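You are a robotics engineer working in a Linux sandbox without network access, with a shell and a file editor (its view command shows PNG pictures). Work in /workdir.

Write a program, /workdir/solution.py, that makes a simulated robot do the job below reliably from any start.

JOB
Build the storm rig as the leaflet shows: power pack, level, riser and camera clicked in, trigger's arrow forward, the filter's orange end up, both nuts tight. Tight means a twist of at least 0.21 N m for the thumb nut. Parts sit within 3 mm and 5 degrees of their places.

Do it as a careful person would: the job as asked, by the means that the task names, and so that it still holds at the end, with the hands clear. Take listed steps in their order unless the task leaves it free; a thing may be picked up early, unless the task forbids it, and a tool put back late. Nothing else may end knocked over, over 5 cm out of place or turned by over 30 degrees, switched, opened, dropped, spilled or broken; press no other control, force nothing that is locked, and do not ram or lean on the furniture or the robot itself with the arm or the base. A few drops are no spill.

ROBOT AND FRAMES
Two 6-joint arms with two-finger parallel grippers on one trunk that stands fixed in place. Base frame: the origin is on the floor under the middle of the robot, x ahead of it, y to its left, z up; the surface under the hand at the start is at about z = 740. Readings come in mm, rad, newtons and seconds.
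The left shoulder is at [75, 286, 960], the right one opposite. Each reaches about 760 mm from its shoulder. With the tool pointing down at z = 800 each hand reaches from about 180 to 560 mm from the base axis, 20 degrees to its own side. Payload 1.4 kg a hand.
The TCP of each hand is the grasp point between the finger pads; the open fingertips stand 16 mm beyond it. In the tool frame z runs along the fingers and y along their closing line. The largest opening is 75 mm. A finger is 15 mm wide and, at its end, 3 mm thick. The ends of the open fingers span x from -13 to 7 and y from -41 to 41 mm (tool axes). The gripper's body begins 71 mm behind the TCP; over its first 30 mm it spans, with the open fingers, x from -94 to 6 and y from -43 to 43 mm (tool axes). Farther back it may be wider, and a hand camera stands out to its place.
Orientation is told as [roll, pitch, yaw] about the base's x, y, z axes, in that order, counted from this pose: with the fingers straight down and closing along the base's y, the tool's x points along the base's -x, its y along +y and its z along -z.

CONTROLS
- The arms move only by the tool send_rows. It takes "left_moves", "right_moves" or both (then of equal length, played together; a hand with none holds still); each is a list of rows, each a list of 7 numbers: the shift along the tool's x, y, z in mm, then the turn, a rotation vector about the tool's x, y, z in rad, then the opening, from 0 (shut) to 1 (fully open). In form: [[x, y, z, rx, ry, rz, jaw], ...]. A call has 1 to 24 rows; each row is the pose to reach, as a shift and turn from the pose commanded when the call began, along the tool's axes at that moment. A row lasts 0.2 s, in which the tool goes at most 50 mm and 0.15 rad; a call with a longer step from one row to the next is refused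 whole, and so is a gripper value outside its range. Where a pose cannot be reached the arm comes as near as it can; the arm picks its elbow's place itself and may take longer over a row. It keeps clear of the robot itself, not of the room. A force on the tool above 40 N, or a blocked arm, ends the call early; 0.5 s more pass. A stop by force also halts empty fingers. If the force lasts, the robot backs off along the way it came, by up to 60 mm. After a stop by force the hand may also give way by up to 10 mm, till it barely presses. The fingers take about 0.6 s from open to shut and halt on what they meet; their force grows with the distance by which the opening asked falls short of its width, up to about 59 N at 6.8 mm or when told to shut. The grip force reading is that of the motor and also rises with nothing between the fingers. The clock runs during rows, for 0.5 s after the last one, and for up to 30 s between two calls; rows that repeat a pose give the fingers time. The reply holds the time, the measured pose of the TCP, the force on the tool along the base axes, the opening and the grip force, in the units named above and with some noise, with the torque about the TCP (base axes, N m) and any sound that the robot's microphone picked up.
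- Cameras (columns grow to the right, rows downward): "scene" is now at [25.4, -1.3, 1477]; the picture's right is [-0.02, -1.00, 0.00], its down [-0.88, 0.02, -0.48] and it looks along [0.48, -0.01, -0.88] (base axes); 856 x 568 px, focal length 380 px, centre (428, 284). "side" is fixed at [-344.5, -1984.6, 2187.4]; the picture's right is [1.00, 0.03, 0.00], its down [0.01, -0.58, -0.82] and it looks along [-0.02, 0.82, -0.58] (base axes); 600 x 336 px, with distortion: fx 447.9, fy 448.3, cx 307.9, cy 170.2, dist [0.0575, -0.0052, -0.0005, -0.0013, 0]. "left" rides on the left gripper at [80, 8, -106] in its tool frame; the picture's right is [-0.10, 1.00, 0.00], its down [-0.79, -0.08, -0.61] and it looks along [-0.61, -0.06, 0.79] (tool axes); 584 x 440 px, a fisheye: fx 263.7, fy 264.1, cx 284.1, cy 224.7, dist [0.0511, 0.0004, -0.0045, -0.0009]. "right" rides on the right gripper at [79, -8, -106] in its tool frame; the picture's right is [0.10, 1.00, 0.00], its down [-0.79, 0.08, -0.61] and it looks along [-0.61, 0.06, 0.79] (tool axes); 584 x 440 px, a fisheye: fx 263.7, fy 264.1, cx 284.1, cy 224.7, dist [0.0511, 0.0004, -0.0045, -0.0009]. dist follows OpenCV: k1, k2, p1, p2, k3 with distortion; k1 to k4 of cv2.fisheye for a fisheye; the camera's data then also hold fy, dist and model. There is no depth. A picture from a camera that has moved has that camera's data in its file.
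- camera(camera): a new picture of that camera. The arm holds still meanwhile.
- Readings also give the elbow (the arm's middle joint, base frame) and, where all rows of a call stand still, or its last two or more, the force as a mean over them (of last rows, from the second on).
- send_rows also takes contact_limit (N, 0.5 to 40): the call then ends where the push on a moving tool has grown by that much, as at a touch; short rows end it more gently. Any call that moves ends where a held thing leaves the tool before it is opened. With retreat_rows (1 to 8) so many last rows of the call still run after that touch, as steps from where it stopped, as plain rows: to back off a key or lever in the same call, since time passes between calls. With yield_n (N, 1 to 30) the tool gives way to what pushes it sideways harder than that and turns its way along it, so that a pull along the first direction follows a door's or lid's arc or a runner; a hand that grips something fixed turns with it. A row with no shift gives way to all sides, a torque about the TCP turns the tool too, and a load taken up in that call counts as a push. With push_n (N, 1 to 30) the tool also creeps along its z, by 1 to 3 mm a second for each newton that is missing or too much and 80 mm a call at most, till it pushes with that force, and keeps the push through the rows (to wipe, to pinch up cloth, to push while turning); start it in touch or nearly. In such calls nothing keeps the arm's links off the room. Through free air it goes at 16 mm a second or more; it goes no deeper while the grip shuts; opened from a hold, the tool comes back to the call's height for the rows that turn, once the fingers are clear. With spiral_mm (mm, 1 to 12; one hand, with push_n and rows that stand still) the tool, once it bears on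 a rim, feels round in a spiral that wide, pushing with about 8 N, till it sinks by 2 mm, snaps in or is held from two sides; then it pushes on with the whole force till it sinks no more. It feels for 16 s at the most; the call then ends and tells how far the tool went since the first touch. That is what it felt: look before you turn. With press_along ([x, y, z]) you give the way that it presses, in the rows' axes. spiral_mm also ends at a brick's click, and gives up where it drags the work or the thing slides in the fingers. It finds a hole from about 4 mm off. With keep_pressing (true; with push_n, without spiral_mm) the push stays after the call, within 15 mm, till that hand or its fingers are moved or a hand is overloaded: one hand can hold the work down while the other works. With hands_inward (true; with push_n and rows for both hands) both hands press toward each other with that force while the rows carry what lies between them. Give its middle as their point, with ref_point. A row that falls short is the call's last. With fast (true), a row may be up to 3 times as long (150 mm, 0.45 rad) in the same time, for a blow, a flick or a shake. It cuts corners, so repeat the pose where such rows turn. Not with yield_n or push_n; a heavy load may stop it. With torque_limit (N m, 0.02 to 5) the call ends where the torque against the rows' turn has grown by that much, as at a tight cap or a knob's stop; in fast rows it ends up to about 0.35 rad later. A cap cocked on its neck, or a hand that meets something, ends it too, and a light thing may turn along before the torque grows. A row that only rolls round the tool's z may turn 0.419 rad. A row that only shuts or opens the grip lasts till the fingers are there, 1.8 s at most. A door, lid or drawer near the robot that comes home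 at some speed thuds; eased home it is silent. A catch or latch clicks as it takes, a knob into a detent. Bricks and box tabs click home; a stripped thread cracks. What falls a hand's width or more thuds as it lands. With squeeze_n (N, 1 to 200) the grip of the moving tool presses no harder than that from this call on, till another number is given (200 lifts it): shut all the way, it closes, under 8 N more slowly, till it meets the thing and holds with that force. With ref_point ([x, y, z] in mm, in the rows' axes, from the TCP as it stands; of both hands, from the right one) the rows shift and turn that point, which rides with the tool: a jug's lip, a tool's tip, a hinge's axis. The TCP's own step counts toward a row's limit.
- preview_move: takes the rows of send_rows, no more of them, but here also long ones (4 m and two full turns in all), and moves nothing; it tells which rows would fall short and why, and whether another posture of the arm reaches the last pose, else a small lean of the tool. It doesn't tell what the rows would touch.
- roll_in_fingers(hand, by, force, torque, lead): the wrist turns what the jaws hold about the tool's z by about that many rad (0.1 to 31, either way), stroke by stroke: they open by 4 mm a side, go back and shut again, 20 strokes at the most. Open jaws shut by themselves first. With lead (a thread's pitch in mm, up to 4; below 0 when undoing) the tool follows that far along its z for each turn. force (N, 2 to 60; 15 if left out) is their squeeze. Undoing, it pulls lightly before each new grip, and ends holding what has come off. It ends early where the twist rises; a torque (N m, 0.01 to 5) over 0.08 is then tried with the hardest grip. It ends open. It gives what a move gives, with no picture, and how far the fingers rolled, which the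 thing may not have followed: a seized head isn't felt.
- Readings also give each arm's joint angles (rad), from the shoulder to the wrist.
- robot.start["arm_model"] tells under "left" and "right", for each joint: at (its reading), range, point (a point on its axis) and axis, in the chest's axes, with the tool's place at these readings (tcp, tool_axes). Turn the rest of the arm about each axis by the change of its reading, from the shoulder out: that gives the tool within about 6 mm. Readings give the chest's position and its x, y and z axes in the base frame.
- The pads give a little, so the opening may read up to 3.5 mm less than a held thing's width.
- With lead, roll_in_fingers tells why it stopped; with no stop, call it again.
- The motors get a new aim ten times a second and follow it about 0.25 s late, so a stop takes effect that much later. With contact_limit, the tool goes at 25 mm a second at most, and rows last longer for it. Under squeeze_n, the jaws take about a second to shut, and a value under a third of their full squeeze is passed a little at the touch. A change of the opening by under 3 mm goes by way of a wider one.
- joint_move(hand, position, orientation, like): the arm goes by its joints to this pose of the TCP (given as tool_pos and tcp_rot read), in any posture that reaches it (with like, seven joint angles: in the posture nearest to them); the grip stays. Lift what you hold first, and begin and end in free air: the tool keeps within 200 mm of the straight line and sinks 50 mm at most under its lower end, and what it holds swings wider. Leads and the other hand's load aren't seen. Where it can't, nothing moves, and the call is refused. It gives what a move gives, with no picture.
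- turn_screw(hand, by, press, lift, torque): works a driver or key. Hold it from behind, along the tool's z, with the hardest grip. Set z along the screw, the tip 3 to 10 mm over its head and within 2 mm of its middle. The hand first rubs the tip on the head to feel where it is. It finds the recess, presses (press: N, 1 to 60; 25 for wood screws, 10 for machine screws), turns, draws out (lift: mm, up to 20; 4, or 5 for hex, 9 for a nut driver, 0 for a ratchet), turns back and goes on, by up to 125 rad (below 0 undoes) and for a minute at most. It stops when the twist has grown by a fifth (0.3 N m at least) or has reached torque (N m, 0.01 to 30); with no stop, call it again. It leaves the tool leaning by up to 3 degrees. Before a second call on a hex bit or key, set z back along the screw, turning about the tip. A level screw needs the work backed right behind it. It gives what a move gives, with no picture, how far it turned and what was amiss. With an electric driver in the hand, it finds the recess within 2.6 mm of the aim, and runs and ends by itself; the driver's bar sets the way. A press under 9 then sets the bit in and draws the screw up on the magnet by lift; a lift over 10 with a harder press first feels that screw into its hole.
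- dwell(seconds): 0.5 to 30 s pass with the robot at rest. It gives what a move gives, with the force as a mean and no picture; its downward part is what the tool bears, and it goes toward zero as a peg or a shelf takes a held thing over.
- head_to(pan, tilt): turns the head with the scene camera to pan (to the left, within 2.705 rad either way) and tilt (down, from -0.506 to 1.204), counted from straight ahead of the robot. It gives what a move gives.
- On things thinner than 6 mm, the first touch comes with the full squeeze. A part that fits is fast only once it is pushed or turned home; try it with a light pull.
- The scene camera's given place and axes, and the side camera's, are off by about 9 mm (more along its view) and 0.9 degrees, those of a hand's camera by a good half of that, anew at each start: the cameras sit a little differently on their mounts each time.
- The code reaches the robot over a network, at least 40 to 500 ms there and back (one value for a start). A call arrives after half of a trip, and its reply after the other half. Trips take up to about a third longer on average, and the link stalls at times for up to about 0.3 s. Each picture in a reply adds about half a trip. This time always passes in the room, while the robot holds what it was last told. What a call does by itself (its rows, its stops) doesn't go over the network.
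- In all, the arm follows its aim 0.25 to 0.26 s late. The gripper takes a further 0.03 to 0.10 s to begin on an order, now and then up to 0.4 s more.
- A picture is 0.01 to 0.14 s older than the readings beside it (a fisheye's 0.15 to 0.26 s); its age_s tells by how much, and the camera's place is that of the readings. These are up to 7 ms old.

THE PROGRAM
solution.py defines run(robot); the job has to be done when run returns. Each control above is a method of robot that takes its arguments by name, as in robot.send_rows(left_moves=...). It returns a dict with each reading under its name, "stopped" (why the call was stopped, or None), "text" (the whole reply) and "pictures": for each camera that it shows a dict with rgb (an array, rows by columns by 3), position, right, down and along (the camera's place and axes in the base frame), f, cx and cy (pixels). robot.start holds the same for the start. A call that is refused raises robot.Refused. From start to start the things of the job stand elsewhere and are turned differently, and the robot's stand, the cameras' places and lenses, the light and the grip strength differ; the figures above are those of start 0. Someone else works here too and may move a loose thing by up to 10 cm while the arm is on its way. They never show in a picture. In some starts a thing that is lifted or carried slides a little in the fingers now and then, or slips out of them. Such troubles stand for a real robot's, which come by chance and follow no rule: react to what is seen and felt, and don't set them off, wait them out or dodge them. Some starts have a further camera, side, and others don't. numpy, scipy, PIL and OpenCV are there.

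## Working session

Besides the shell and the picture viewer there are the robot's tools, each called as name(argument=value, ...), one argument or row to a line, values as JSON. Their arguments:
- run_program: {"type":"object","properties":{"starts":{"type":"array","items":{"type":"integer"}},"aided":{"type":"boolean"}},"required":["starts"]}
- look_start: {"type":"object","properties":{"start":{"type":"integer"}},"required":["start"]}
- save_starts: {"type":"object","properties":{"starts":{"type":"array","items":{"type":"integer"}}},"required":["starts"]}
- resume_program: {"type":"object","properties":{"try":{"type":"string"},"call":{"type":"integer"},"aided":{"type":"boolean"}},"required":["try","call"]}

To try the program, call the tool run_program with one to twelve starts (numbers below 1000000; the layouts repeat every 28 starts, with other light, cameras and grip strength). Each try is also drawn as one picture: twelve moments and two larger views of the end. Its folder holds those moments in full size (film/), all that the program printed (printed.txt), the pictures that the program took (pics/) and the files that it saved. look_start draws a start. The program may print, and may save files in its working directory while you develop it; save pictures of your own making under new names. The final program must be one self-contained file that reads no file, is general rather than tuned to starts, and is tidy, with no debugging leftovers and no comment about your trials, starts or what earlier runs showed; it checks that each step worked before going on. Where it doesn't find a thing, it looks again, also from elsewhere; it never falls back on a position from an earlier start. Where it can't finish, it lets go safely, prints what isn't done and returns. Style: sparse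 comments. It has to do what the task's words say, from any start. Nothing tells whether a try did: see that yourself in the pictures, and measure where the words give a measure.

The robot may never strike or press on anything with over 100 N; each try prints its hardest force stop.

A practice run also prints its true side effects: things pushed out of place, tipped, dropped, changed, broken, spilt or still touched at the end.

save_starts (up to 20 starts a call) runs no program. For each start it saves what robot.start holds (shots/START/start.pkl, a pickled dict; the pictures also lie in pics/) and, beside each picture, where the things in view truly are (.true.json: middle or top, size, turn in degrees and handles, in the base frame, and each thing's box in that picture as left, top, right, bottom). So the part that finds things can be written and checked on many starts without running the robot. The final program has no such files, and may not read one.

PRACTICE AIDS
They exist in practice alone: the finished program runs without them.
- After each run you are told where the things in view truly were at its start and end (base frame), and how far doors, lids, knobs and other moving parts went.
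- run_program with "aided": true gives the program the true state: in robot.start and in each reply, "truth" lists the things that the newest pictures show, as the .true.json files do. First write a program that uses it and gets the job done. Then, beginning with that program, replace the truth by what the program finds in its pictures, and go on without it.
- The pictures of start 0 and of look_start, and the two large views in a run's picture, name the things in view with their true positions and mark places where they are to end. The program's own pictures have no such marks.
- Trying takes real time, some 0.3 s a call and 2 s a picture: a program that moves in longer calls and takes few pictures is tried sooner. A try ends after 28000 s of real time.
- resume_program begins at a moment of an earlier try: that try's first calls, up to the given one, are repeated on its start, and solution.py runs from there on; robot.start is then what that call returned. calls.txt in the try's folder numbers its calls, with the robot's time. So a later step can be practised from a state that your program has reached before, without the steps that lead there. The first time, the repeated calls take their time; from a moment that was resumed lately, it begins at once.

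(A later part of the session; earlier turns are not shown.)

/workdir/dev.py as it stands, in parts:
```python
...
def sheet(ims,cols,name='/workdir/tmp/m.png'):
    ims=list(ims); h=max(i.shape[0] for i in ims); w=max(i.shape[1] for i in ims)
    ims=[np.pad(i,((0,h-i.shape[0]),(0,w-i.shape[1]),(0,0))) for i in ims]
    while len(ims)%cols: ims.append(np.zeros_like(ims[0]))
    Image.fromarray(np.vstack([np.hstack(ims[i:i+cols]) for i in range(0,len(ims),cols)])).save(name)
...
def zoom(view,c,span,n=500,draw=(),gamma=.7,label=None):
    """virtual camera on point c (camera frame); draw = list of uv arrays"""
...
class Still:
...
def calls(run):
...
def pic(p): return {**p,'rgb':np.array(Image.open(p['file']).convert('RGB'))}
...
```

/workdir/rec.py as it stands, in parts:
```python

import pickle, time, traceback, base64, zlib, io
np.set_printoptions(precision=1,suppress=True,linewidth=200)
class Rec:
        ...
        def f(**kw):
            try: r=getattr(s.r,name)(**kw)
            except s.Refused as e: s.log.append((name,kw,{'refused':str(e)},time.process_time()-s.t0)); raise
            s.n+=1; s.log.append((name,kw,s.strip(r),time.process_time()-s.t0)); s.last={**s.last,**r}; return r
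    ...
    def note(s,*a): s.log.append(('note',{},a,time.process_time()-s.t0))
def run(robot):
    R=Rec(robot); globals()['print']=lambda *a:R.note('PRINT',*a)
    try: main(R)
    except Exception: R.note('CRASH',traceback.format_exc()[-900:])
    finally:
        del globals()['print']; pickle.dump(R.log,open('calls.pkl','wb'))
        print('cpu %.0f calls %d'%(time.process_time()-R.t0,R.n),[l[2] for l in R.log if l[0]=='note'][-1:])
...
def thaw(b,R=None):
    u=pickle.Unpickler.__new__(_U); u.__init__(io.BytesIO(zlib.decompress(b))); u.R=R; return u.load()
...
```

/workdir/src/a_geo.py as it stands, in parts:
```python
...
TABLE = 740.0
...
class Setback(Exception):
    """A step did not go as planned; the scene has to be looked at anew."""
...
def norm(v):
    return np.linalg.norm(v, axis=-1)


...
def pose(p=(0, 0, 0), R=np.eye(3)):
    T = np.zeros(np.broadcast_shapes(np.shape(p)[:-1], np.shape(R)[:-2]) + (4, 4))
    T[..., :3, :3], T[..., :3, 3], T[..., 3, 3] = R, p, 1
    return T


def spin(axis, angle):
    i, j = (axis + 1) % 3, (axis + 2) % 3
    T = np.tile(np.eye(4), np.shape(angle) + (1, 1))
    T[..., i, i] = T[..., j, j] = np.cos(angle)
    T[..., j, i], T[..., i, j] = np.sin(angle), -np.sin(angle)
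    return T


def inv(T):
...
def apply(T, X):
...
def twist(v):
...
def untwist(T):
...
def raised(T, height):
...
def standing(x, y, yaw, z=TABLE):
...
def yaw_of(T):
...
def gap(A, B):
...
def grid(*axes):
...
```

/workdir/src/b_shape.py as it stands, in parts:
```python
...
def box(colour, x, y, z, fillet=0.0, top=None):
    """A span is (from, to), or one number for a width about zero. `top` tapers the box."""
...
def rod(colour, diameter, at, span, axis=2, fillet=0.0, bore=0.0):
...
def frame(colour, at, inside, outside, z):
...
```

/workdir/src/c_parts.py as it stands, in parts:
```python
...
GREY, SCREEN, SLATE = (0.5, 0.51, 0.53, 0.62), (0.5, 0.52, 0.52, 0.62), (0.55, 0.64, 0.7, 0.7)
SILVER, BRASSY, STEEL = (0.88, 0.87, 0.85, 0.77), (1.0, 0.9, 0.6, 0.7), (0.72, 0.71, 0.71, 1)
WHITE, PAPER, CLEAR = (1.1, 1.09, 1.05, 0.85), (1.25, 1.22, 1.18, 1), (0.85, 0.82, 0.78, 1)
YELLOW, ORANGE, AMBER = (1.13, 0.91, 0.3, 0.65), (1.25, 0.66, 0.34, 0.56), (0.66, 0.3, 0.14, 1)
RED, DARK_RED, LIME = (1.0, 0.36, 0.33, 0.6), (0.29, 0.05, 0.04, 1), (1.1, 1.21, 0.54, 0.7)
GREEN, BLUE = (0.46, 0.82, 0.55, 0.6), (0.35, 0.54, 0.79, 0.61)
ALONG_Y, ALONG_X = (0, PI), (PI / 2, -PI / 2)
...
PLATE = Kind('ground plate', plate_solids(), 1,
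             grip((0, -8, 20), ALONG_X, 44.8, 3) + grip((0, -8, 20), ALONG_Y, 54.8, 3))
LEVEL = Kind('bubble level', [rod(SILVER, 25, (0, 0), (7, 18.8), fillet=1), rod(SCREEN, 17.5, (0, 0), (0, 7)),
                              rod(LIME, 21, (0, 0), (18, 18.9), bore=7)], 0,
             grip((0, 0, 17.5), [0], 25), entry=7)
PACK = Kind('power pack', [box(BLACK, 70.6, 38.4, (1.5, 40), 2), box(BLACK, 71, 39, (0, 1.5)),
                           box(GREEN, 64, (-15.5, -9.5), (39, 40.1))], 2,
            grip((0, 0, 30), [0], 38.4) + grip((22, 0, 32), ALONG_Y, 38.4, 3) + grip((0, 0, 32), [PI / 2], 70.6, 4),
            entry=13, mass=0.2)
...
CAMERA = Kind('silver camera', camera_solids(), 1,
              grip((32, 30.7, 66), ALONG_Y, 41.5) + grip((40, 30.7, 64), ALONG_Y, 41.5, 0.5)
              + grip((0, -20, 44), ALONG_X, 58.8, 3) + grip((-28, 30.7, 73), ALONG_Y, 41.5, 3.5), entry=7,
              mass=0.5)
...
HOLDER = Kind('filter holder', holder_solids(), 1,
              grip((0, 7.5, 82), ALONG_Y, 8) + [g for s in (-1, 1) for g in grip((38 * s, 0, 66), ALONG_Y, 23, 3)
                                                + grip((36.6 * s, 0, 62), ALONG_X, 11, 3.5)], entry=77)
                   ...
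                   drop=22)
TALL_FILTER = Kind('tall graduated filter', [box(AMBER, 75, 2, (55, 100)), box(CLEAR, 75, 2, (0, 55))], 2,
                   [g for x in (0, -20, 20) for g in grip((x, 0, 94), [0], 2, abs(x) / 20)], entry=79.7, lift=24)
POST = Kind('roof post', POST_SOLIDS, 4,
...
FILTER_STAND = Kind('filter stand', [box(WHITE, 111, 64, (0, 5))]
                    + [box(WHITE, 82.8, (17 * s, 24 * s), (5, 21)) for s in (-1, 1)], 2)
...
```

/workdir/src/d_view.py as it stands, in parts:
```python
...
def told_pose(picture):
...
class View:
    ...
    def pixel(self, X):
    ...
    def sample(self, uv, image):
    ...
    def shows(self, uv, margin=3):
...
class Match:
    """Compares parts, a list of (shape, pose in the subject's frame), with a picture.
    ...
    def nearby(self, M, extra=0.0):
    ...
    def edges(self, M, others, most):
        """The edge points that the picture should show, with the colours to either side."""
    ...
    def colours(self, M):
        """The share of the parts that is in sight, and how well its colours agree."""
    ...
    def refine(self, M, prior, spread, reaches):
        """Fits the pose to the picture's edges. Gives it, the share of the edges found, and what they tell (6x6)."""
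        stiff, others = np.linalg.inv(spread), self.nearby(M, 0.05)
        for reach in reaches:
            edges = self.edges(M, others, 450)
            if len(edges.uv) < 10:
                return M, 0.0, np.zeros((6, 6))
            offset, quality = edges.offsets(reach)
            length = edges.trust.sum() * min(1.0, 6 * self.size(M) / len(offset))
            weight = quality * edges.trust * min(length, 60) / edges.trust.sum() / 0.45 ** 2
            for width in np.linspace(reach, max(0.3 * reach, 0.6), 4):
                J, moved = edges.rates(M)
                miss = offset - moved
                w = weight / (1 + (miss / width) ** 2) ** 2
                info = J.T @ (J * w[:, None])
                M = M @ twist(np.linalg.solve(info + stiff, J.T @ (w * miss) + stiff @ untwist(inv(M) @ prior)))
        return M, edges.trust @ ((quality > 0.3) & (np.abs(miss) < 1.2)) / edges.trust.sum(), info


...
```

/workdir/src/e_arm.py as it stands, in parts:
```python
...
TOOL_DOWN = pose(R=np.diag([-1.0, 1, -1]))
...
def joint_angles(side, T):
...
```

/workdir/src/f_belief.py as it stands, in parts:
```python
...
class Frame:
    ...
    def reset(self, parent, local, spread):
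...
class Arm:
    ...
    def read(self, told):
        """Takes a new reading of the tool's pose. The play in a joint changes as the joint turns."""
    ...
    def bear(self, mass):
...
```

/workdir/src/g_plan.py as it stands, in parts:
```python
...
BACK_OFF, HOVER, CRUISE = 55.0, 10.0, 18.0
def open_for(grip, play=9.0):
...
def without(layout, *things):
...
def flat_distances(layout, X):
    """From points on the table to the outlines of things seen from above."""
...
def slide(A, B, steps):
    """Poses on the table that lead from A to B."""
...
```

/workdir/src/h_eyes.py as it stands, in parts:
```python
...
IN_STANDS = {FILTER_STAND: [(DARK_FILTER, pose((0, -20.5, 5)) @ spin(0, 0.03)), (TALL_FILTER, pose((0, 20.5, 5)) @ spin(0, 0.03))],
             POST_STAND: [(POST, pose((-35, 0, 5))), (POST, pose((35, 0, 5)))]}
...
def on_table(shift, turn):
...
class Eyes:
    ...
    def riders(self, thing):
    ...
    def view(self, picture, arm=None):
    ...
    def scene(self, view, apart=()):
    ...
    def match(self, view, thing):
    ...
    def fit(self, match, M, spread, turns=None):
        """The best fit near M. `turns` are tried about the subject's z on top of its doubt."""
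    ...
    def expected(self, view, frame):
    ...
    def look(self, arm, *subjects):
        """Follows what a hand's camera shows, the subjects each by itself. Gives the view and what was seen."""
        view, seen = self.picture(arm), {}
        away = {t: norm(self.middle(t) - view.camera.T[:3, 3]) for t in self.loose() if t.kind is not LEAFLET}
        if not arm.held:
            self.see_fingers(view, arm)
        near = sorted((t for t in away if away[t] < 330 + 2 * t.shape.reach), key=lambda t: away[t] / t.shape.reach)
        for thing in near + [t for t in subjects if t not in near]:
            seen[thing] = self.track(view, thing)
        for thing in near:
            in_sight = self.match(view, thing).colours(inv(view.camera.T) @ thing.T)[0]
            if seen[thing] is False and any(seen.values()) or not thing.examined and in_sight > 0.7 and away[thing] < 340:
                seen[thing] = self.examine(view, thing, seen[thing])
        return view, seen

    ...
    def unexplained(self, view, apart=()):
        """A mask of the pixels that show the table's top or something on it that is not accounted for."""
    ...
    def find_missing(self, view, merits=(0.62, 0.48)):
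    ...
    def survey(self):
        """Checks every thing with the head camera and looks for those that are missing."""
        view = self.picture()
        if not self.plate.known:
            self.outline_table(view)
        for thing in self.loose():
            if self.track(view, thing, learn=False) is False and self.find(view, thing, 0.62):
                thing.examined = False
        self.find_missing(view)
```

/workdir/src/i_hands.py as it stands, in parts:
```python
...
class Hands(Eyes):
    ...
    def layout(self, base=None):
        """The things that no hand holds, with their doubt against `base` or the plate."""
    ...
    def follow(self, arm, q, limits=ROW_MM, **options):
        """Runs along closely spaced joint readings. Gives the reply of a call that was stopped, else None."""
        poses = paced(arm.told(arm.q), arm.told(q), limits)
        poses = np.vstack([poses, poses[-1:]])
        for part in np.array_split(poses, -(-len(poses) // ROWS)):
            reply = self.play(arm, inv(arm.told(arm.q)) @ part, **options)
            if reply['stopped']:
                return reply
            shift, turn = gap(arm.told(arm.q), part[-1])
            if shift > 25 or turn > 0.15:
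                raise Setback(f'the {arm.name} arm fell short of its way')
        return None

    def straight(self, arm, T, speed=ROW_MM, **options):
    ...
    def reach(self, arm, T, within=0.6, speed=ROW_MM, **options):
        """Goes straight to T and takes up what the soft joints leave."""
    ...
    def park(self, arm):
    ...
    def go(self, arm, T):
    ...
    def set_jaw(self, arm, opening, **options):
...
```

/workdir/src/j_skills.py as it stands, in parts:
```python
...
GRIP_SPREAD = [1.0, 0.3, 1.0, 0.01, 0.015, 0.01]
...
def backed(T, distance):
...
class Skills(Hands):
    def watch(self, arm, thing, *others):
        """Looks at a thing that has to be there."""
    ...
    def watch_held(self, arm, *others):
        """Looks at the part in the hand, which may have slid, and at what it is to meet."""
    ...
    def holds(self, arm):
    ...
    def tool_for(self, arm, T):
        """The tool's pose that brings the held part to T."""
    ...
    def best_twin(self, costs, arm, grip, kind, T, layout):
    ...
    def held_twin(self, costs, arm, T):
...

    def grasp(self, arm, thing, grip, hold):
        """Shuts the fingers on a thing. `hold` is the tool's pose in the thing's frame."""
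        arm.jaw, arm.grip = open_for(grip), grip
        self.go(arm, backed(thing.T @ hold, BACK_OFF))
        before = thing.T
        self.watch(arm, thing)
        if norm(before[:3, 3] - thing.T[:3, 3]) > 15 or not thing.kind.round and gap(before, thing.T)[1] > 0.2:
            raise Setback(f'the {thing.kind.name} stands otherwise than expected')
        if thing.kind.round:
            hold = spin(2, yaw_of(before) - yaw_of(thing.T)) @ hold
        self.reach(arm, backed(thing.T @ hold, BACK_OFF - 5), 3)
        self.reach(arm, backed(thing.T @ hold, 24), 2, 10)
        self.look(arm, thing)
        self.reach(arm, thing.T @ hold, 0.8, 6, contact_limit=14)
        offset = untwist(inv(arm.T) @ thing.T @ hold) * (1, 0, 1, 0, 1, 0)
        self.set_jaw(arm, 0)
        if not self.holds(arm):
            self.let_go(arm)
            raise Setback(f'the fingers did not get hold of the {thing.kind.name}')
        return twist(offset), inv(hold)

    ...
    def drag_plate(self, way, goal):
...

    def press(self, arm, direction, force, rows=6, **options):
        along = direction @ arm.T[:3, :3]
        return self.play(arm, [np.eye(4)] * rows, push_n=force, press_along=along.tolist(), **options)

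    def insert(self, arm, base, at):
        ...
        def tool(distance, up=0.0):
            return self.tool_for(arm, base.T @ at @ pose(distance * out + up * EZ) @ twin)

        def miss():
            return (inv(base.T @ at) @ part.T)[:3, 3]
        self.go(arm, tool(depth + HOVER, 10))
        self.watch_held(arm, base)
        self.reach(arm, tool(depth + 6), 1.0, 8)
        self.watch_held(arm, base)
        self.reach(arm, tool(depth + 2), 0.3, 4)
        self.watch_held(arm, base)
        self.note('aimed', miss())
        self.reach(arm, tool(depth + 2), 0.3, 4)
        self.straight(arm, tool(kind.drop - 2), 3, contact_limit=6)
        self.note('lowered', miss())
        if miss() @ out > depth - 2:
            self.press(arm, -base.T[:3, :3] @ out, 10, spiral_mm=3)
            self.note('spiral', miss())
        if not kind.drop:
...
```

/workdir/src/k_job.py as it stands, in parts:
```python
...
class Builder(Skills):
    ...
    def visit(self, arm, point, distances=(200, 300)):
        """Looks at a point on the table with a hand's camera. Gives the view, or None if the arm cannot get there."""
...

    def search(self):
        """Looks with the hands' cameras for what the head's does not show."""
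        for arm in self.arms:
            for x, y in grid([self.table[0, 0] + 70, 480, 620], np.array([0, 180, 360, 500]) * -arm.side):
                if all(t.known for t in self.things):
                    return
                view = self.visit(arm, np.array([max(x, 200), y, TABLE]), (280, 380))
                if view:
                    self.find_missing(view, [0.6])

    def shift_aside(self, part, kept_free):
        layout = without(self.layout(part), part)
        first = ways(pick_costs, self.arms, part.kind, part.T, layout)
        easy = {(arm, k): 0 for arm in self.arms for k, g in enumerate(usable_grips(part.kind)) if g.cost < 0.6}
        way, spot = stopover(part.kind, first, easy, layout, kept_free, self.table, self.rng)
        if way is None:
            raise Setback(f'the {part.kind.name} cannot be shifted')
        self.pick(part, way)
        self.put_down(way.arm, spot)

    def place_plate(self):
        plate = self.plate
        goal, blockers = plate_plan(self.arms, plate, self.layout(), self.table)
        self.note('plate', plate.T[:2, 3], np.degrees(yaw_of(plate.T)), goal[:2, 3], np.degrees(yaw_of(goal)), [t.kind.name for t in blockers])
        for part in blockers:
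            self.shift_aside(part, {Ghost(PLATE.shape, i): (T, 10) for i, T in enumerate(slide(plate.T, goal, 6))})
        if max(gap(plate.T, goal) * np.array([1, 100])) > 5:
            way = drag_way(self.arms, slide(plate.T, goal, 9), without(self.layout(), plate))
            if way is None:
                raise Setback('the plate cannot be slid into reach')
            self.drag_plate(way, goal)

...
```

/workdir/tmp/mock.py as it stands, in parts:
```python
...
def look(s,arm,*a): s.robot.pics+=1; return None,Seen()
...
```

View /workdir/runs/015_start1/film.png

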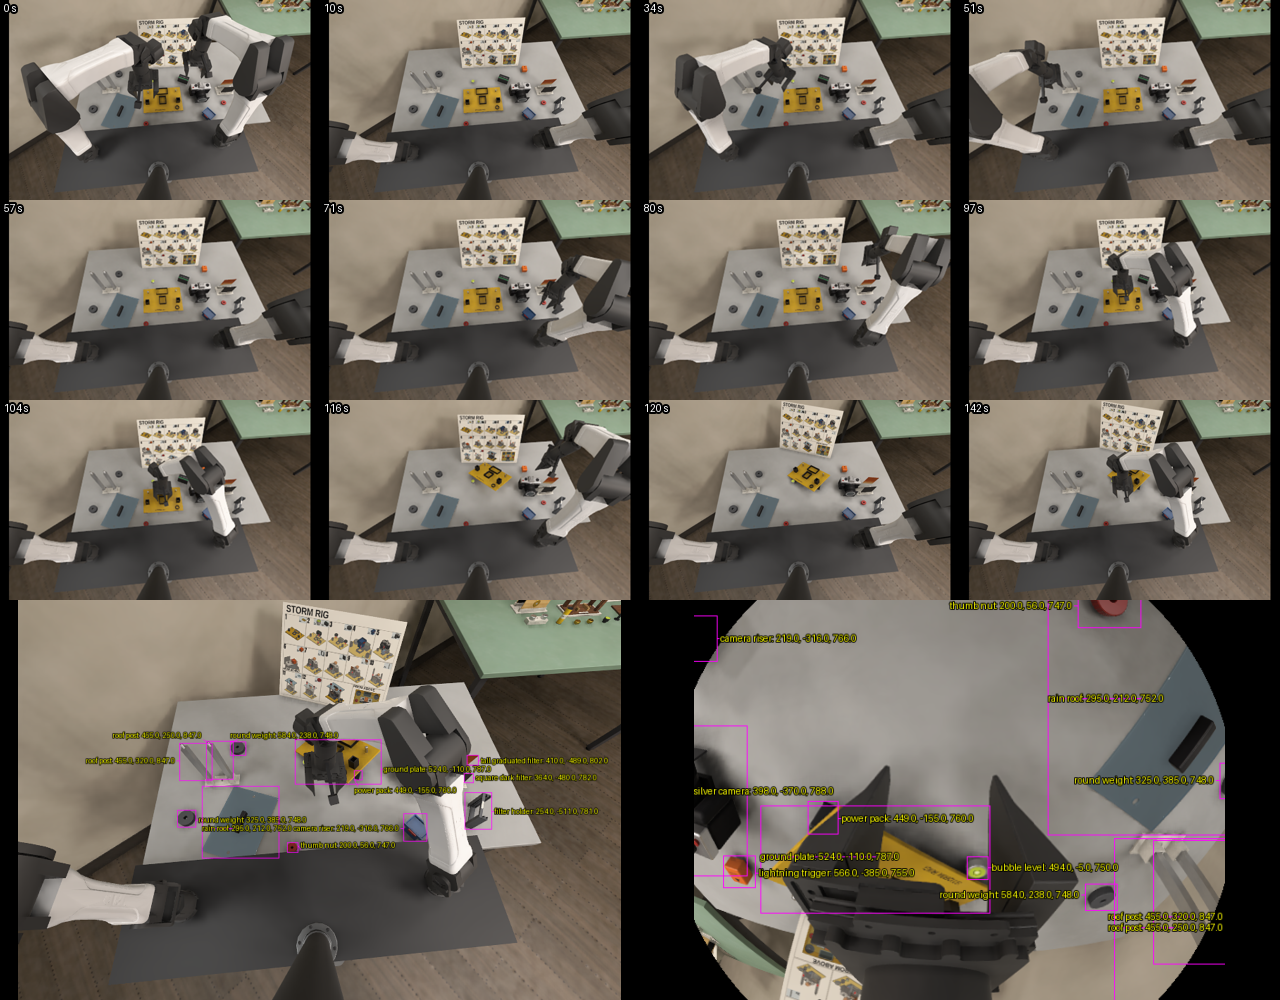

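```bash
cd /workdir && cat > tmp/follow.py <<'EOF'
exec(open('dev.py').read())
def told(r,h): return pose(r[h+'_tool_pos'],Rotation.from_euler('xyz',r[h+'_tcp_rot']).as_matrix())@TOOL_DOWN
run,h=sys.argv[1:3]; side=1 if h=='right' else -1
L=[l for l in calls(run) if l[0]!='note']; C=told(L[0][2],h); C[:3,:3]=TOOL_DOWN[:3,:3]; qc=joint_angles(side,C)
for n,(name,kw,r,t) in enumerate(L):
    if h+'_moves' not in kw: 
        if name=='camera' and kw['camera']==h: 
            p=told_pose(r['pictures'][h]); 
            if 'mount' not in globals(): mount=inv(told(L[0][2],h))@told_pose(L[0][2]['pictures'][h])
            print(n,'  pic drift',(p@inv(mount))[:3,3]-Tm[:3,3]) if int(sys.argv[3])<=n else 0
        continue
    rows=np.array(kw[h+'_moves']); Q=joint_angles(side,C@twist(rows[:,:6])); C=C@twist(rows[-1,:6]); Tm=told(r,h)
    Q=np.vstack([qc,Q]); d=np.diff(Q,axis=0); last=d[-2] if len(d)>1 else d[-1]; qc=Q[-1]
    if n>=int(sys.argv[3]): print(n,len(rows),'e',((qc-joint_angles(side,Tm))*1000).round(1),'last',(last*1000).round(1),'err',(Tm[:3,3]-C[:3,3]).round(1),r['stopped'] or '')
EOF
python tmp/follow.py 015_start5 right 66
```

```text
66 12 e [ 1.3  6.  -5.1 -1.4  8.8  8.8] last [-8.1 -9.7 13.9 -5.4  6.3 11.3] err [-1.3  1.1 -0. ] 
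67   pic drift [ 0.22 -0.1   0.01]
68 10 e [ -6.3   2.7  -5.3   7.8  -6.3 -11.9] last [-10.4  10.6  -7.3   0.5 -11.8 -23.2] err [ 0.6  1.5 -0.3] 
69   pic drift [-0.04  0.09  0.15]
70 17 e [ -2.9  13.2 -10.4   8.6   0.3   3.7] last [ 6.   2.9 -5.4  2.7  2.4  5. ] err [-0.7  1.2  3.6] 
71   pic drift [-0.21  0.19 -0.06]
72 8 e [-6.7  4.   3.7 -1.  -6.3 -6.7] last [-3.8  2.7  2.5 -2.8 -1.9 -5.9] err [0.3 2.8 2.9] 
73   pic drift [-0.04  0.06 -0.05]
74 12 e [-5.2  7.3  0.7 -5.2 -4.7 -6.4] last [-0.   0.6  7.7 -8.2 -0.  -0. ] err [-0.6  2.   3.1] 
75   pic drift [-0.2   0.16 -0.46]
76 8 e [ -6.4   0.4  15.6 -11.8  -2.1  -5.3] last [-10.8   7.   -8.7  -0.8  -3.2  -5.1] err [2.1 2.7 4.4] 
77   pic drift [ 0.02  0.07 -0.13]
78 13 e [-1.   4.6 -2.   1.1  4.8  3.7] last [ 0.   3.   4.9 -7.9 -0.   0. ] err [0.1 1.1 1.3] 
79   pic drift [ 0.    0.09 -0.29]
80 2 e [-2.4  0.6  3.5 -2.5  4.4  3.2] last [  2.1   9.7 -12.7  -3.3   8.8   7.9] err [0.4 1.6 1. ] 
81 4 e [-2.9  9.9 -8.5  5.7  1.7  2.6] last [ -0.4  13.   11.4 -24.8  -0.4  -0.4] err [-0.2  1.3  1.9] 
82   pic drift [0.17 0.27 0.13]
83 6 e [-3.8  0.4  6.9 -7.8  2.8  1.3] last [ 0.1  2.3  0.2 -2.3 -0.  -0. ] err [0.5 2.  1.7] 
84 2 e [-6.4 -2.8  7.  -5.8  0.1 -1.2] last [ -0.7  -8.2  15.  -13.7  -0.6  -1.7] err [0.4 2.6 0.4] 
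85 2 e [-3.4  2.7 -1.1  1.9  0.3 -3.1] last [-2.5 -3.3  0.6  2.  -2.8 -2.5] err [0.4 1.6 0.7] 
86 2 e [-3.8  7.8 -8.6  9.6  0.4 -3.5] last [ 3.1  5.5 -7.9  7.7  0.  -1.9] err [0.4 1.8 1. ] 
87 1 e [-5.4  5.5 -5.5  7.2  2.6 -5.1] last [0. 0. 0. 0. 0. 0.] err [0.4 2.9 0.8] 
88 8 e [ 10.2   8.9   1.7  73.2 -59.8 -27.3] last [  0.1  13.6   4.9 -18.4  -0.    0.1] err [23.  -7.1  1.5] 
89 1 e [ -1.8  10.1 -10.8  25.2 -21.3  -0.5] last [0. 0. 0. 0. 0. 0.] err [ 4.4 -1.8  0.7] 
90 6 e [-1.8 -6.   5.1  1.7 -5.6  2.3] last [-0.  -7.  -6.1 13.  -0.  -0. ] err [ 1.4 -0.  -1.2] 
91   pic drift [-0.09  0.29 -0.07]
92 20 e [-1.7 -8.5  4.7  2.1  1.1 -2.7] last [-8.9 -3.3  0.7  2.  -0.1 -1.2] err [ 0.8 -1.9 -0.7] 
94 17 e [-3.8 -5.8  5.6 -3.8  4.9  3. ] last [ 1.9  5.  -1.2 -3.3  0.4 11.7] err [ 2.3  0.8 -0.8] 
95   pic drift [-0.65 -0.54 -0.41]
96 2 e [-2.4 -0.5  1.6 -1.5  6.9  6.8] last [ -1.7  15.4  -4.  -10.    2.3   3.7] err [2.  1.  0.4] 
97 5 e [-4.1 -1.4  4.8 -9.2  9.3  2.9] last [-0.   2.   0.9 -2.9  0.2  0. ] err [2.8 2.  0.7] 
98   pic drift [-0.62 -0.62  0.14]
99 6 e [-4.8  0.9  5.2 -5.5  3.9  2.8] last [-0.1  1.9  1.2 -3.3 -0.   0.8] err [2.7 0.4 1.5] 
100 2 e [-0.7  1.6 -0.3  0.4  6.2  5. ] last [-0.8  2.2 -0.5  3.8 -1.5 -0.2] err [1.3 0.4 0.8] 
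101 2 e [ 2.7  2.5 -4.4  6.6  8.1  6.8] last [ 4.   0.8 -5.6  6.   2.2  2.3] err [ 0.3 -0.1  0.4] 
102 2 e [-1.4 -0.  -1.6  7.7  4.9  5.4] last [ 3.4  0.9 -4.   6.2  1.9  1.8] err [ 1.7 -0.4 -0.1] 
103 1 e [-1.5  0.2 -4.4 10.2  4.9  5.3] last [0. 0. 0. 0. 0. 0.] err [ 1.6  0.  -0.6] 
104 4 e [ -2.6  -3.6 -11.3  19.6   4.9   4.1] last [  0.4 -12.3  -6.   18.3   0.    0.4] err [ 1.7  1.  -3.6] 
105 17 e [-1.6  3.8  0.2 -5.6  1.5 -7.3] last [ 52.7  -6.3  21.6 -14.5  -1.5 -73. ] err [-0.1  1.3  1.5] 
106 16 e [-2.9  9.3  0.4 -1.5  3.7 -3.2] last [-0.   4.9  3.8 -8.7 -0.  -0. ] err [1.3 1.6 2.8] 
107   pic drift [-0.16  0.1   0.3 ]
```

```bash
cd /workdir && cat >> dev.py <<'EOF'
def moment(run,n):
    """state just before picture call n, the view, and the arm"""
    L=calls(run); k=-1; state=None
    for name,kw,r,t in L:
        if name=='note':
            if r[0]=='state': state=r[1]
        elif 'refused' not in r and r['no']==n:
            E=thaw(state,Still(None)); c=kw['camera']; arm={a.name:a for a in E.arms}.get(c); p=pic(r['pictures'][c])
            E.picture=lambda a=None:E.view(p,arm); return E,arm,r
def closeup(E,v,t,span=None,n=400,label=None,things=None):
    M=inv(v.camera.T)@t.T; d=[]
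    for u in things or [t]:
        m=Match(v,[(u.shape,np.eye(4))],E.scene(v,[u])); N=inv(v.camera.T)@u.T; d.append(m.edges(N,m.nearby(N),300).uv)
    return zoom(v,apply(M,t.shape.middle),span or 2.6*t.shape.reach,n,d,label=label)
def kind(E,k): return [t for t in E.things if t.kind is k]
EOF
cat > tmp/a.py <<'EOF'
exec(open('dev.py').read())
ims=[]
for run,n in (('015_start4',7),('015_start4',29),('015_start4',45),('015_start5',95),('015_start5',98),('015_start5',107),('015_start1',11),('015_start1',30)):
    E,arm,r=moment(run,n); t=kind(E,LEVEL)[0]; v,seen=E.look(arm,t); m=E.match(v,t); f=E.fit(m,*E.expected(v,t)); print(run,n,f.merit,m.colours(f.M))
    ims.append(closeup(E,v,t,label=n))
    print('  top',v.sample(v.pixel(apply(t.T,np.array([[7.,0,18.9],[0,7,18.9],[0,0,18.9],[11.6,0,18.8],[0,11.6,18.8]]))),v.rgb).ravel())
sheet(ims,4)
EOF
python tmp/a.py
```

```text
015_start4 7 0.3865785235749151 (np.float64(1.0), np.float32(0.6989217))
  top [1.63 1.68 1.54 1.41 1.47 1.18 1.18 1.26 0.83 0.65 0.64 0.63 0.54 0.53 0.52]
015_start4 29 0.4558672263750087 (np.float64(1.0), np.float32(0.74359965))
  top [1.29 1.41 0.67 1.35 1.48 0.83 1.62 1.69 1.26 1.09 1.07 1.07 0.96 0.96 0.96]
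015_start4 45 0.42775199209020726 (np.float64(1.0), np.float32(0.85560006))
  top [1.17 1.31 0.38 1.17 1.31 0.39 1.5  1.55 1.16 0.89 0.9  0.87 0.84 0.87 0.77]
015_start5 95 0.5886526716792064 (np.float64(1.0), np.float32(0.8586327))
  top [1.04 1.17 0.39 1.04 1.17 0.37 1.38 1.43 1.05 0.88 0.89 0.79 0.87 0.88 0.88]
015_start5 98 0.4487054939801094 (np.float64(1.0), np.float32(0.7475831))
  top [0.82 0.94 0.28 0.8  0.9  0.29 1.02 1.03 0.74 0.72 0.72 0.64 0.69 0.68 0.68]
015_start5 107 0.36517791073731704 (np.float64(0.9725), np.float32(0.52280456))
  top [0.95 1.09 0.33 0.62 0.7  0.18 1.   1.03 0.76 0.72 0.77 0.4  0.29 0.29 0.25]
015_start1 11 0.5873416375676426 (np.float64(1.0), np.float32(0.8760368))
  top [1.07 1.19 0.41 1.11 1.23 0.46 1.38 1.43 1.05 0.92 0.94 0.8  1.03 1.04 0.99]
015_start1 30 0.5374752016913178 (np.float64(0.8125), np.float32(0.8366488))
  top [1.15 1.27 0.57 0.86 0.93 0.43 1.39 1.46 0.98 1.11 1.17 0.82 0.3  0.29 0.26]
```

View /workdir/tmp/m.png

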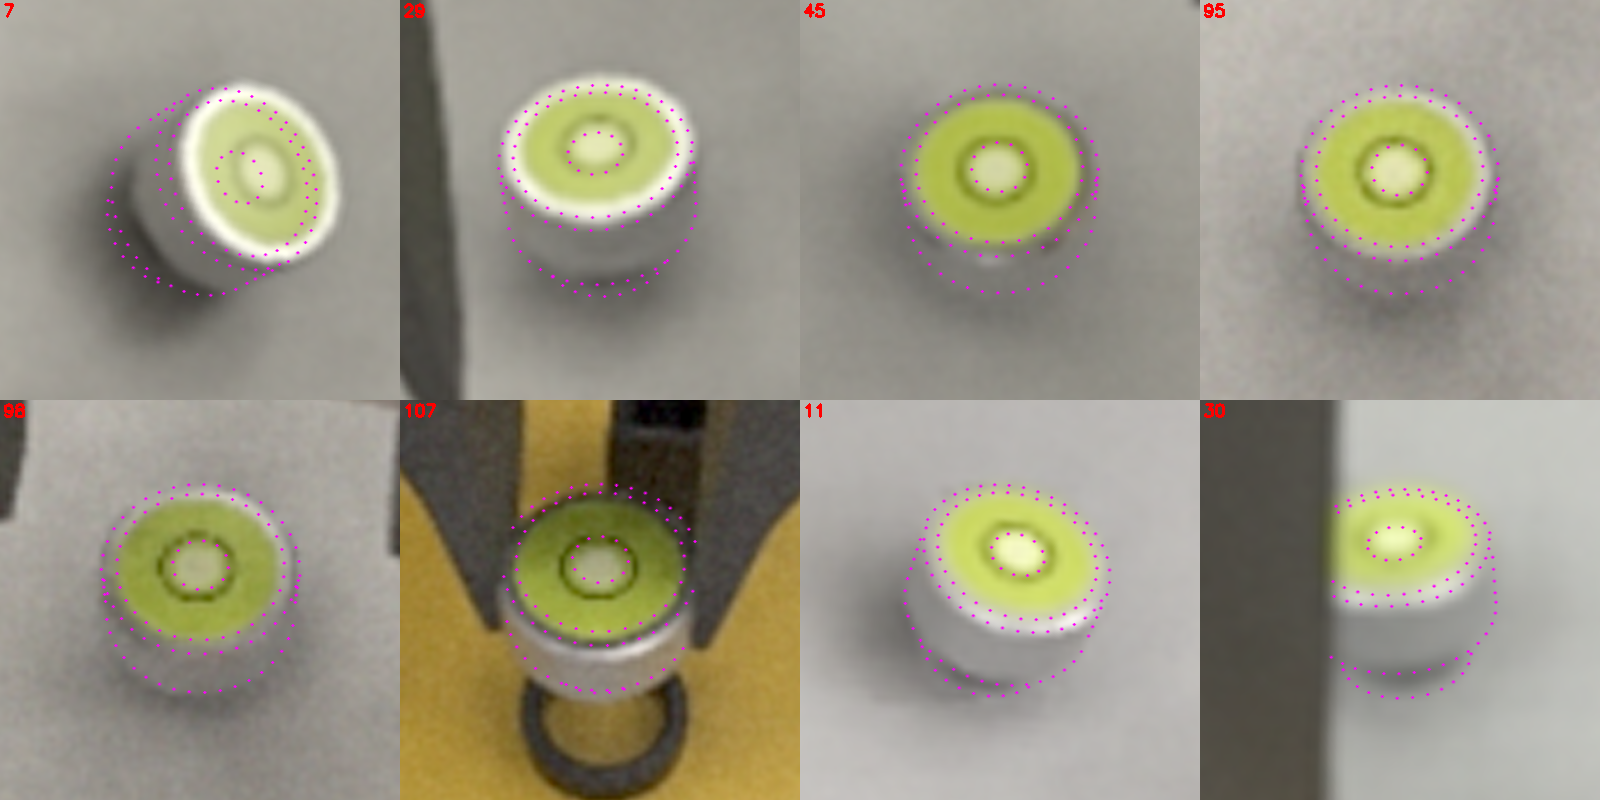

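```bash
cd /workdir && python - <<'EOF'
s=open('src/c_parts.py').read()
s=s.replace("""[rod(SILVER, 25, (0, 0), (7, 18.8), fillet=1), rod(SCREEN, 17.5, (0, 0), (0, 7)),
                              rod(LIME, 21, (0, 0), (18, 18.9), bore=7)]""","""[rod(MIRROR, 25, (0, 0), (7, 18.8), fillet=1), rod(MIRROR, 17.5, (0, 0), (0, 7)),
                              rod(LIME, 21, (0, 0), (18, 18.9))]""")
s=s.replace("(1.1, 1.21, 0.54, 0.7)","(1.1, 1.22, 0.48, 0.7)").replace("GREEN, BLUE = (0.46, 0.82, 0.55, 0.6), (0.35, 0.54, 0.79, 0.61)","GREEN, BLUE, MIRROR = (0.46, 0.82, 0.55, 0.6), (0.35, 0.54, 0.79, 0.61), (0.88, 0.88, 0.88, 0.93)")
open('src/c_parts.py','w').write(s)
EOF
cat > tmp/a.py <<'EOF'
exec(open('dev.py').read())
ims=[]
for run,n in (('015_start4',7),('015_start4',29),('015_start4',45),('015_start5',95),('015_start5',98),('015_start5',107),('015_start1',11),('015_start1',30)):
    E,arm,r=moment(run,n); t=kind(E,LEVEL)[0]; v,seen=E.look(arm,t); m=E.match(v,t); f=E.fit(m,*E.expected(v,t)); print(run,n,round(f.merit,2),m.colours(f.M))
for run,n,k in (('015_start5',19,PACK),('015_start5',67,PACK),('015_start5',91,PACK),('015_start1',18,PACK),('015_start1',26,FILTER_STAND),('015_start4',23,FILTER_STAND),('015_start4',25,FILTER_STAND),('015_start5',25,FILTER_STAND),('015_start4',45,CAMERA),('015_start1',16,CAMERA),('015_start4',29,CAMERA),('015_start1',26,HOLDER)):
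    E,arm,r=moment(run,n); t=kind(E,k)[0]; v,seen=E.look(arm,t); m=E.match(v,t); f=E.fit(m,*E.expected(v,t))
    ims.append(closeup(E,v,t,170 if k is not PACK else 110,label=f'{f.merit:.2f} c{m.colours(f.M)[1]:.2f}',things=E.riders(t)))
sheet(ims,4)
EOF
python tmp/a.py
```

```text
015_start4 7 0.47 (np.float64(1.0), np.float32(0.5822353))
015_start4 29 0.48 (np.float64(1.0), np.float32(0.70066035))
015_start4 45 0.69 (np.float64(1.0), np.float32(0.87584025))
015_start5 95 0.8 (np.float64(1.0), np.float32(0.8638655))
015_start5 98 0.76 (np.float64(1.0), np.float32(0.7471213))
015_start5 107 0.56 (np.float64(0.97), np.float32(0.55551803))
015_start1 11 0.68 (np.float64(1.0), np.float32(0.8723501))
015_start1 30 0.54 (np.float64(0.8275), np.float32(0.8646461))
```

View /workdir/tmp/m.png

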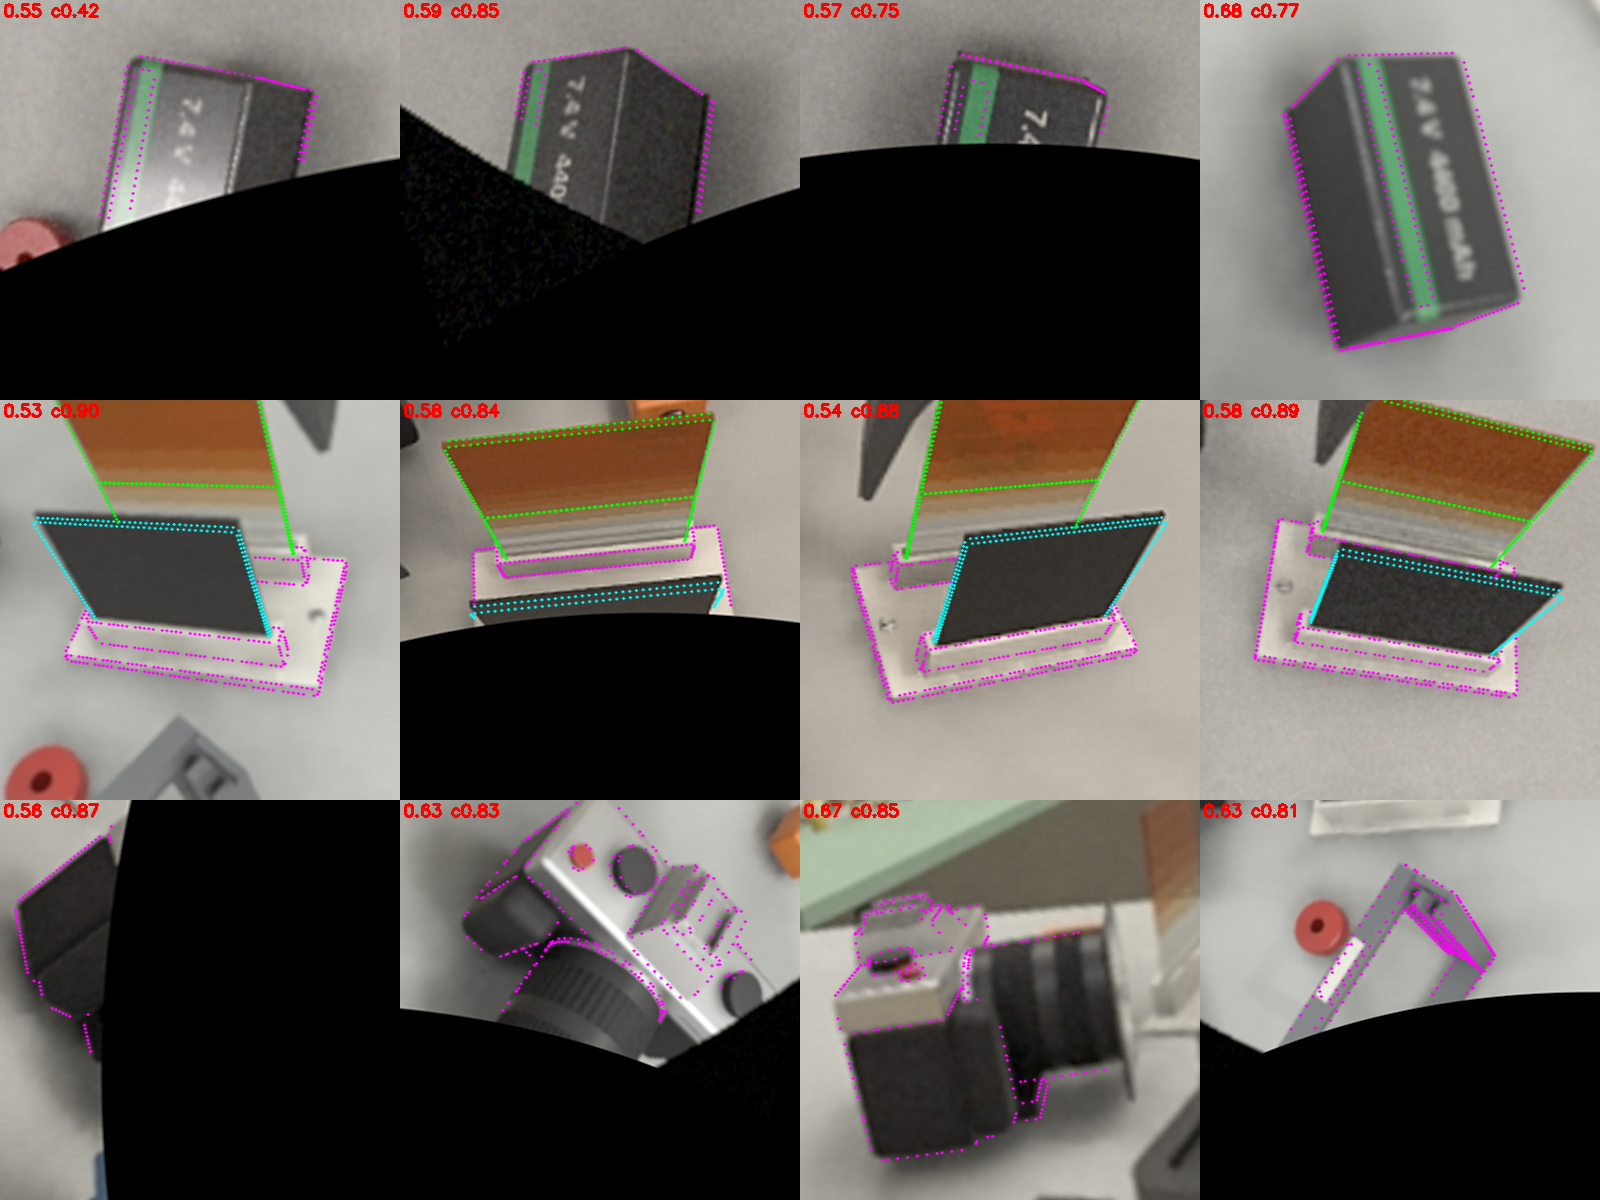

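```bash
cd /workdir && python - <<'EOF'
s=open('src/c_parts.py').read()
s=s.replace("box(GREEN, 64, (-15.5, -9.5), (39, 40.1))","box(GREEN, 66.6, (-14.3, -8.2), (39, 40.1))")
s=s.replace("""[box(AMBER, 75, 2, (55, 100)), box(CLEAR, 75, 2, (0, 55))], 2,""","""
                   [box(colour, 75, 2, z) for colour, z in
                    zip(np.linspace(CLEAR, AMBER, 6), itertools.pairwise((0, 42, 47, 52, 57, 63, 100)))], 2,""").replace("'tall graduated filter', \n","'tall graduated filter',\n")
s=s.replace("grip((0, -8, 20), ALONG_Y, 54.8, 3))","grip((0, -8, 20), ALONG_Y, 54.8, 3), lift=2, mass=1.0)")
open('src/c_parts.py','w').write(s)
s=open('src/d_view.py').read()
s=s.replace("return M, edges.trust @ ((quality > 0.3) & (np.abs(miss) < 1.2)) / edges.trust.sum(), info","return M, np.average((quality > 0.3) & (np.abs(miss) < 1.2), weights=edges.trust ** 2), info")
open('src/d_view.py','w').write(s)
s=open('src/h_eyes.py').read()
s=s.replace("""        for thing in near + [t for t in subjects if t not in near]:
""","""        racked = [t for t in self.things if t.parent in near and t.parent.kind in IN_STANDS]
        for thing in dict.fromkeys([*near, *racked, *subjects]):
""")
s=s.replace("""        self.find_missing(view)

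""","""        self.find_missing(view)
        return view

""")
open('src/h_eyes.py','w').write(s)
s=open('src/i_hands.py').read()
s=s.replace("poses = np.vstack([poses, poses[-1:]])","poses = np.vstack([poses, poses[[-1, -1]]])")
open('src/i_hands.py','w').write(s)
s=open('src/j_skills.py').read()
a=s.index("    def grasp("); b=s.index("    def press(")
s=s[:a]+'''    def close_in(self, arm, thing, hold):
        """Brings the open fingers round a thing. `hold` is the tool's pose in the thing's frame."""
        self.go(arm, backed(thing.T @ hold, BACK_OFF))
        before = thing.T
        self.watch(arm, thing)
        if thing.kind.round:
            thing.local = thing.local @ spin(2, yaw_of(before) - yaw_of(thing.T))
        if max(gap(before, thing.T) / np.array([15, 0.2])) > 1:
            raise Setback(f'the {thing.kind.name} stands otherwise than expected')
        self.reach(arm, backed(thing.T @ hold, BACK_OFF - 5), 8)
        self.reach(arm, backed(thing.T @ hold, 24), 3, 10)
        self.look(arm, thing)
        self.reach(arm, thing.T @ hold, 1.2, 6, contact_limit=14)

    def let_go(self, arm, play=4.0):
        self.set_jaw(arm, open_for(arm.grip, play))
        arm.held = None
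        arm.bear(0)
        self.straight(arm, backed(arm.T, BACK_OFF), 14)

    def pick(self, part, way):
        arm, grip, kind = way.arm, way.grip, part.kind
        hold = self.best_twin(pick_costs, arm, grip, kind, part.T, without(self.layout(part), part)) @ grip.T
        arm.jaw, arm.grip = open_for(grip), grip
        self.close_in(arm, part, hold)
        offset = untwist(inv(arm.T) @ part.T @ hold) * (1, 0, 1, 0, 1, 0)
        self.set_jaw(arm, 0)
        if not self.holds(arm):
            self.let_go(arm, 9)
            raise Setback(f'the fingers did not get hold of the {kind.name}')
        arm.held, arm.home = part, (part.parent, part.local)
        arm.grasp.reset(arm, twist(offset), GRIP_SPREAD)
        part.reset(arm.grasp, inv(hold), np.zeros(6))
        arm.bear(kind.mass)
        self.reach(arm, raised(arm.T, kind.lift + HOVER), 4, 8)
        if not self.holds(arm):
            raise Setback(f'the {kind.name} did not come up with the hand')

    def set_down(self, arm):
        """Lowers the held part on to the table below it."""
        part = arm.held
        spot = standing(*part.T[:2, 3], yaw_of(part.T))
        self.reach(arm, self.tool_for(arm, raised(spot, 5)), 2, 8)
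        self.straight(arm, self.tool_for(arm, raised(spot, -5)), 3, contact_limit=5)
        part.reset(None, standing(*part.T[:2, 3], yaw_of(part.T)), on_table(3, 0.04))
        self.let_go(arm, 8)
        self.look(arm, part)

    def put_down(self, arm, spot):
        self.go(arm, self.tool_for(arm, raised(spot @ self.held_twin(pick_costs, arm, spot), 20)))
        self.watch_held(arm)
        self.set_down(arm)

    def shift_plate(self, way, goal):
        """Carries the plate just clear of the table."""
        steps = int(max(gap(self.plate.T, goal) / np.array([50, 0.4]))) + 2
        path = raised(slide(self.plate.T, goal, steps), PLATE.lift + HOVER)
        self.pick(self.plate, way)
        for T in path[1:]:
            self.reach(way.arm, self.tool_for(way.arm, T), 5, 12)
        self.set_down(way.arm)

'''+s[b:]
s=s.replace("self.reach(arm, tool(depth + 2), 0.3, 4)\n        self.watch_held","self.reach(arm, tool(depth + 2.5), 0.6, 4)\n        self.watch_held").replace("self.reach(arm, tool(depth + 2), 0.3, 4)\n        self.straight","self.reach(arm, tool(depth + 2), 0.6, 4)\n        self.straight")
open('src/j_skills.py','w').write(s)
s=open('src/k_job.py').read()
a=s.index("    def search("); b=s.index("    def shift_aside(")
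s=s[:a]+'''    def search(self):
        """Looks with the head, and with the hands for what that does not show: first where it cannot see."""
        view = self.survey()
        points = grid(np.arange(max(self.table[0, 0], 170) + 20, 720, 40), np.arange(*self.table[:, 1], 40), [TABLE + 10])
        need = np.full(len(points), 1.2)
        for attempt in range(14):
            if view:
                seen = self.unexplained(view) if attempt else self.unexplained(view)
                uv = view.pixel(points)
                need *= np.where(view.shows(uv) & (view.sample(uv, np.float32(seen)) > 0.5), 0.15, 1)
            need *= flat_distances(self.layout(), points) > 0
            if all(t.known for t in self.things):
                return
            near = norm(points[:, None] - points) < 110
            best = (near @ need).argmax()
            need[near[best]] *= 0.5
            arms = sorted(self.arms, key=lambda arm: arm.side * points[best, 1])
            view = self.visit(arms[0], points[best], (240, 380)) or self.visit(arms[1], points[best], (240, 380))
            if view:
                self.find_missing(view, [0.6])

'''+s[b:]
s=s.replace("                seen = self.unexplained(view) if attempt else self.unexplained(view)\n                uv = view.pixel(points)\n","                uv, free = view.pixel(points), np.float32(self.unexplained(view))\n").replace("np.float32(seen)) > 0.5","free) > 0.5").replace("for attempt in range(14)","for _ in range(14)").replace("np.full(len(points), 1.2)","np.ones(len(points))")
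s=s.replace("self.drag_plate(way, goal)","self.shift_plate(way, goal)")
s=s.replace('''            if not arm.held:
                self.park(arm)
        self.survey()
        self.search()''','''            if arm.held is self.plate:
                self.set_down(arm)
            if not arm.held:
                self.park(arm)
        if not any(arm.held for arm in self.arms):
            self.search()''')
open('src/k_job.py','w').write(s)
s=open('rec.py').read()
s=s.replace("R.note('CRASH',traceback.format_exc()[-900:])","R.note('CRASH',traceback.format_exc()[-900:] if not isinstance(sys.exc_info()[1],Setback) else sys.exc_info()[1].args)").replace("import pickle, time,","import sys, pickle, time,")
open('rec.py','w').write(s)
EOF
python mk.py tmp/x_main.py; timeout 550 python tmp/mock.py 5; python tmp/surv.py 0 3 1
```

```text
5  (454,-249,-95)->(420,-260,-90) lev:r0 pac:r0 wei:r38 wei:l30> wei:r0 ris:r0 cam:r10 tri:r10 hol:r0 fil:r10 fil:r20 pos:r50 pos:l44 roo:r20 nut:r0 
    !!Setback: there is no room for the hand at the thumb nut. 
    !!Setback: there is no room for the hand at the thumb nut. 
    !!GAVE UP | 208c 1841r 100p 18sTraceback (most recent call last):
  File "/workdir/tmp/surv.py", line 12, in <module>
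    t0=time.time(); E.survey()
                    ~~~~~~~~^^
  File "<string>", line 57, in g
  File "/workdir/src/h_eyes.py", line 272, in survey
    self.find_missing(view)
    ~~~~~~~~~~~~~~~~~^^^^^^
  File "/workdir/src/h_eyes.py", line 259, in find_missing
    if not thing.known and self.find(view, thing, merit):
                           ~~~~~~~~~^^^^^^^^^^^^^^^^^^^^
  File "/workdir/tmp/surv.py", line 9, in find
    if E.dbg<.7: o.append(f'{short(t)}{E.dbg:.2f}'+'!'*(not x))
       ^^^^^
AttributeError: 'Hands' object has no attribute 'dbg'
```

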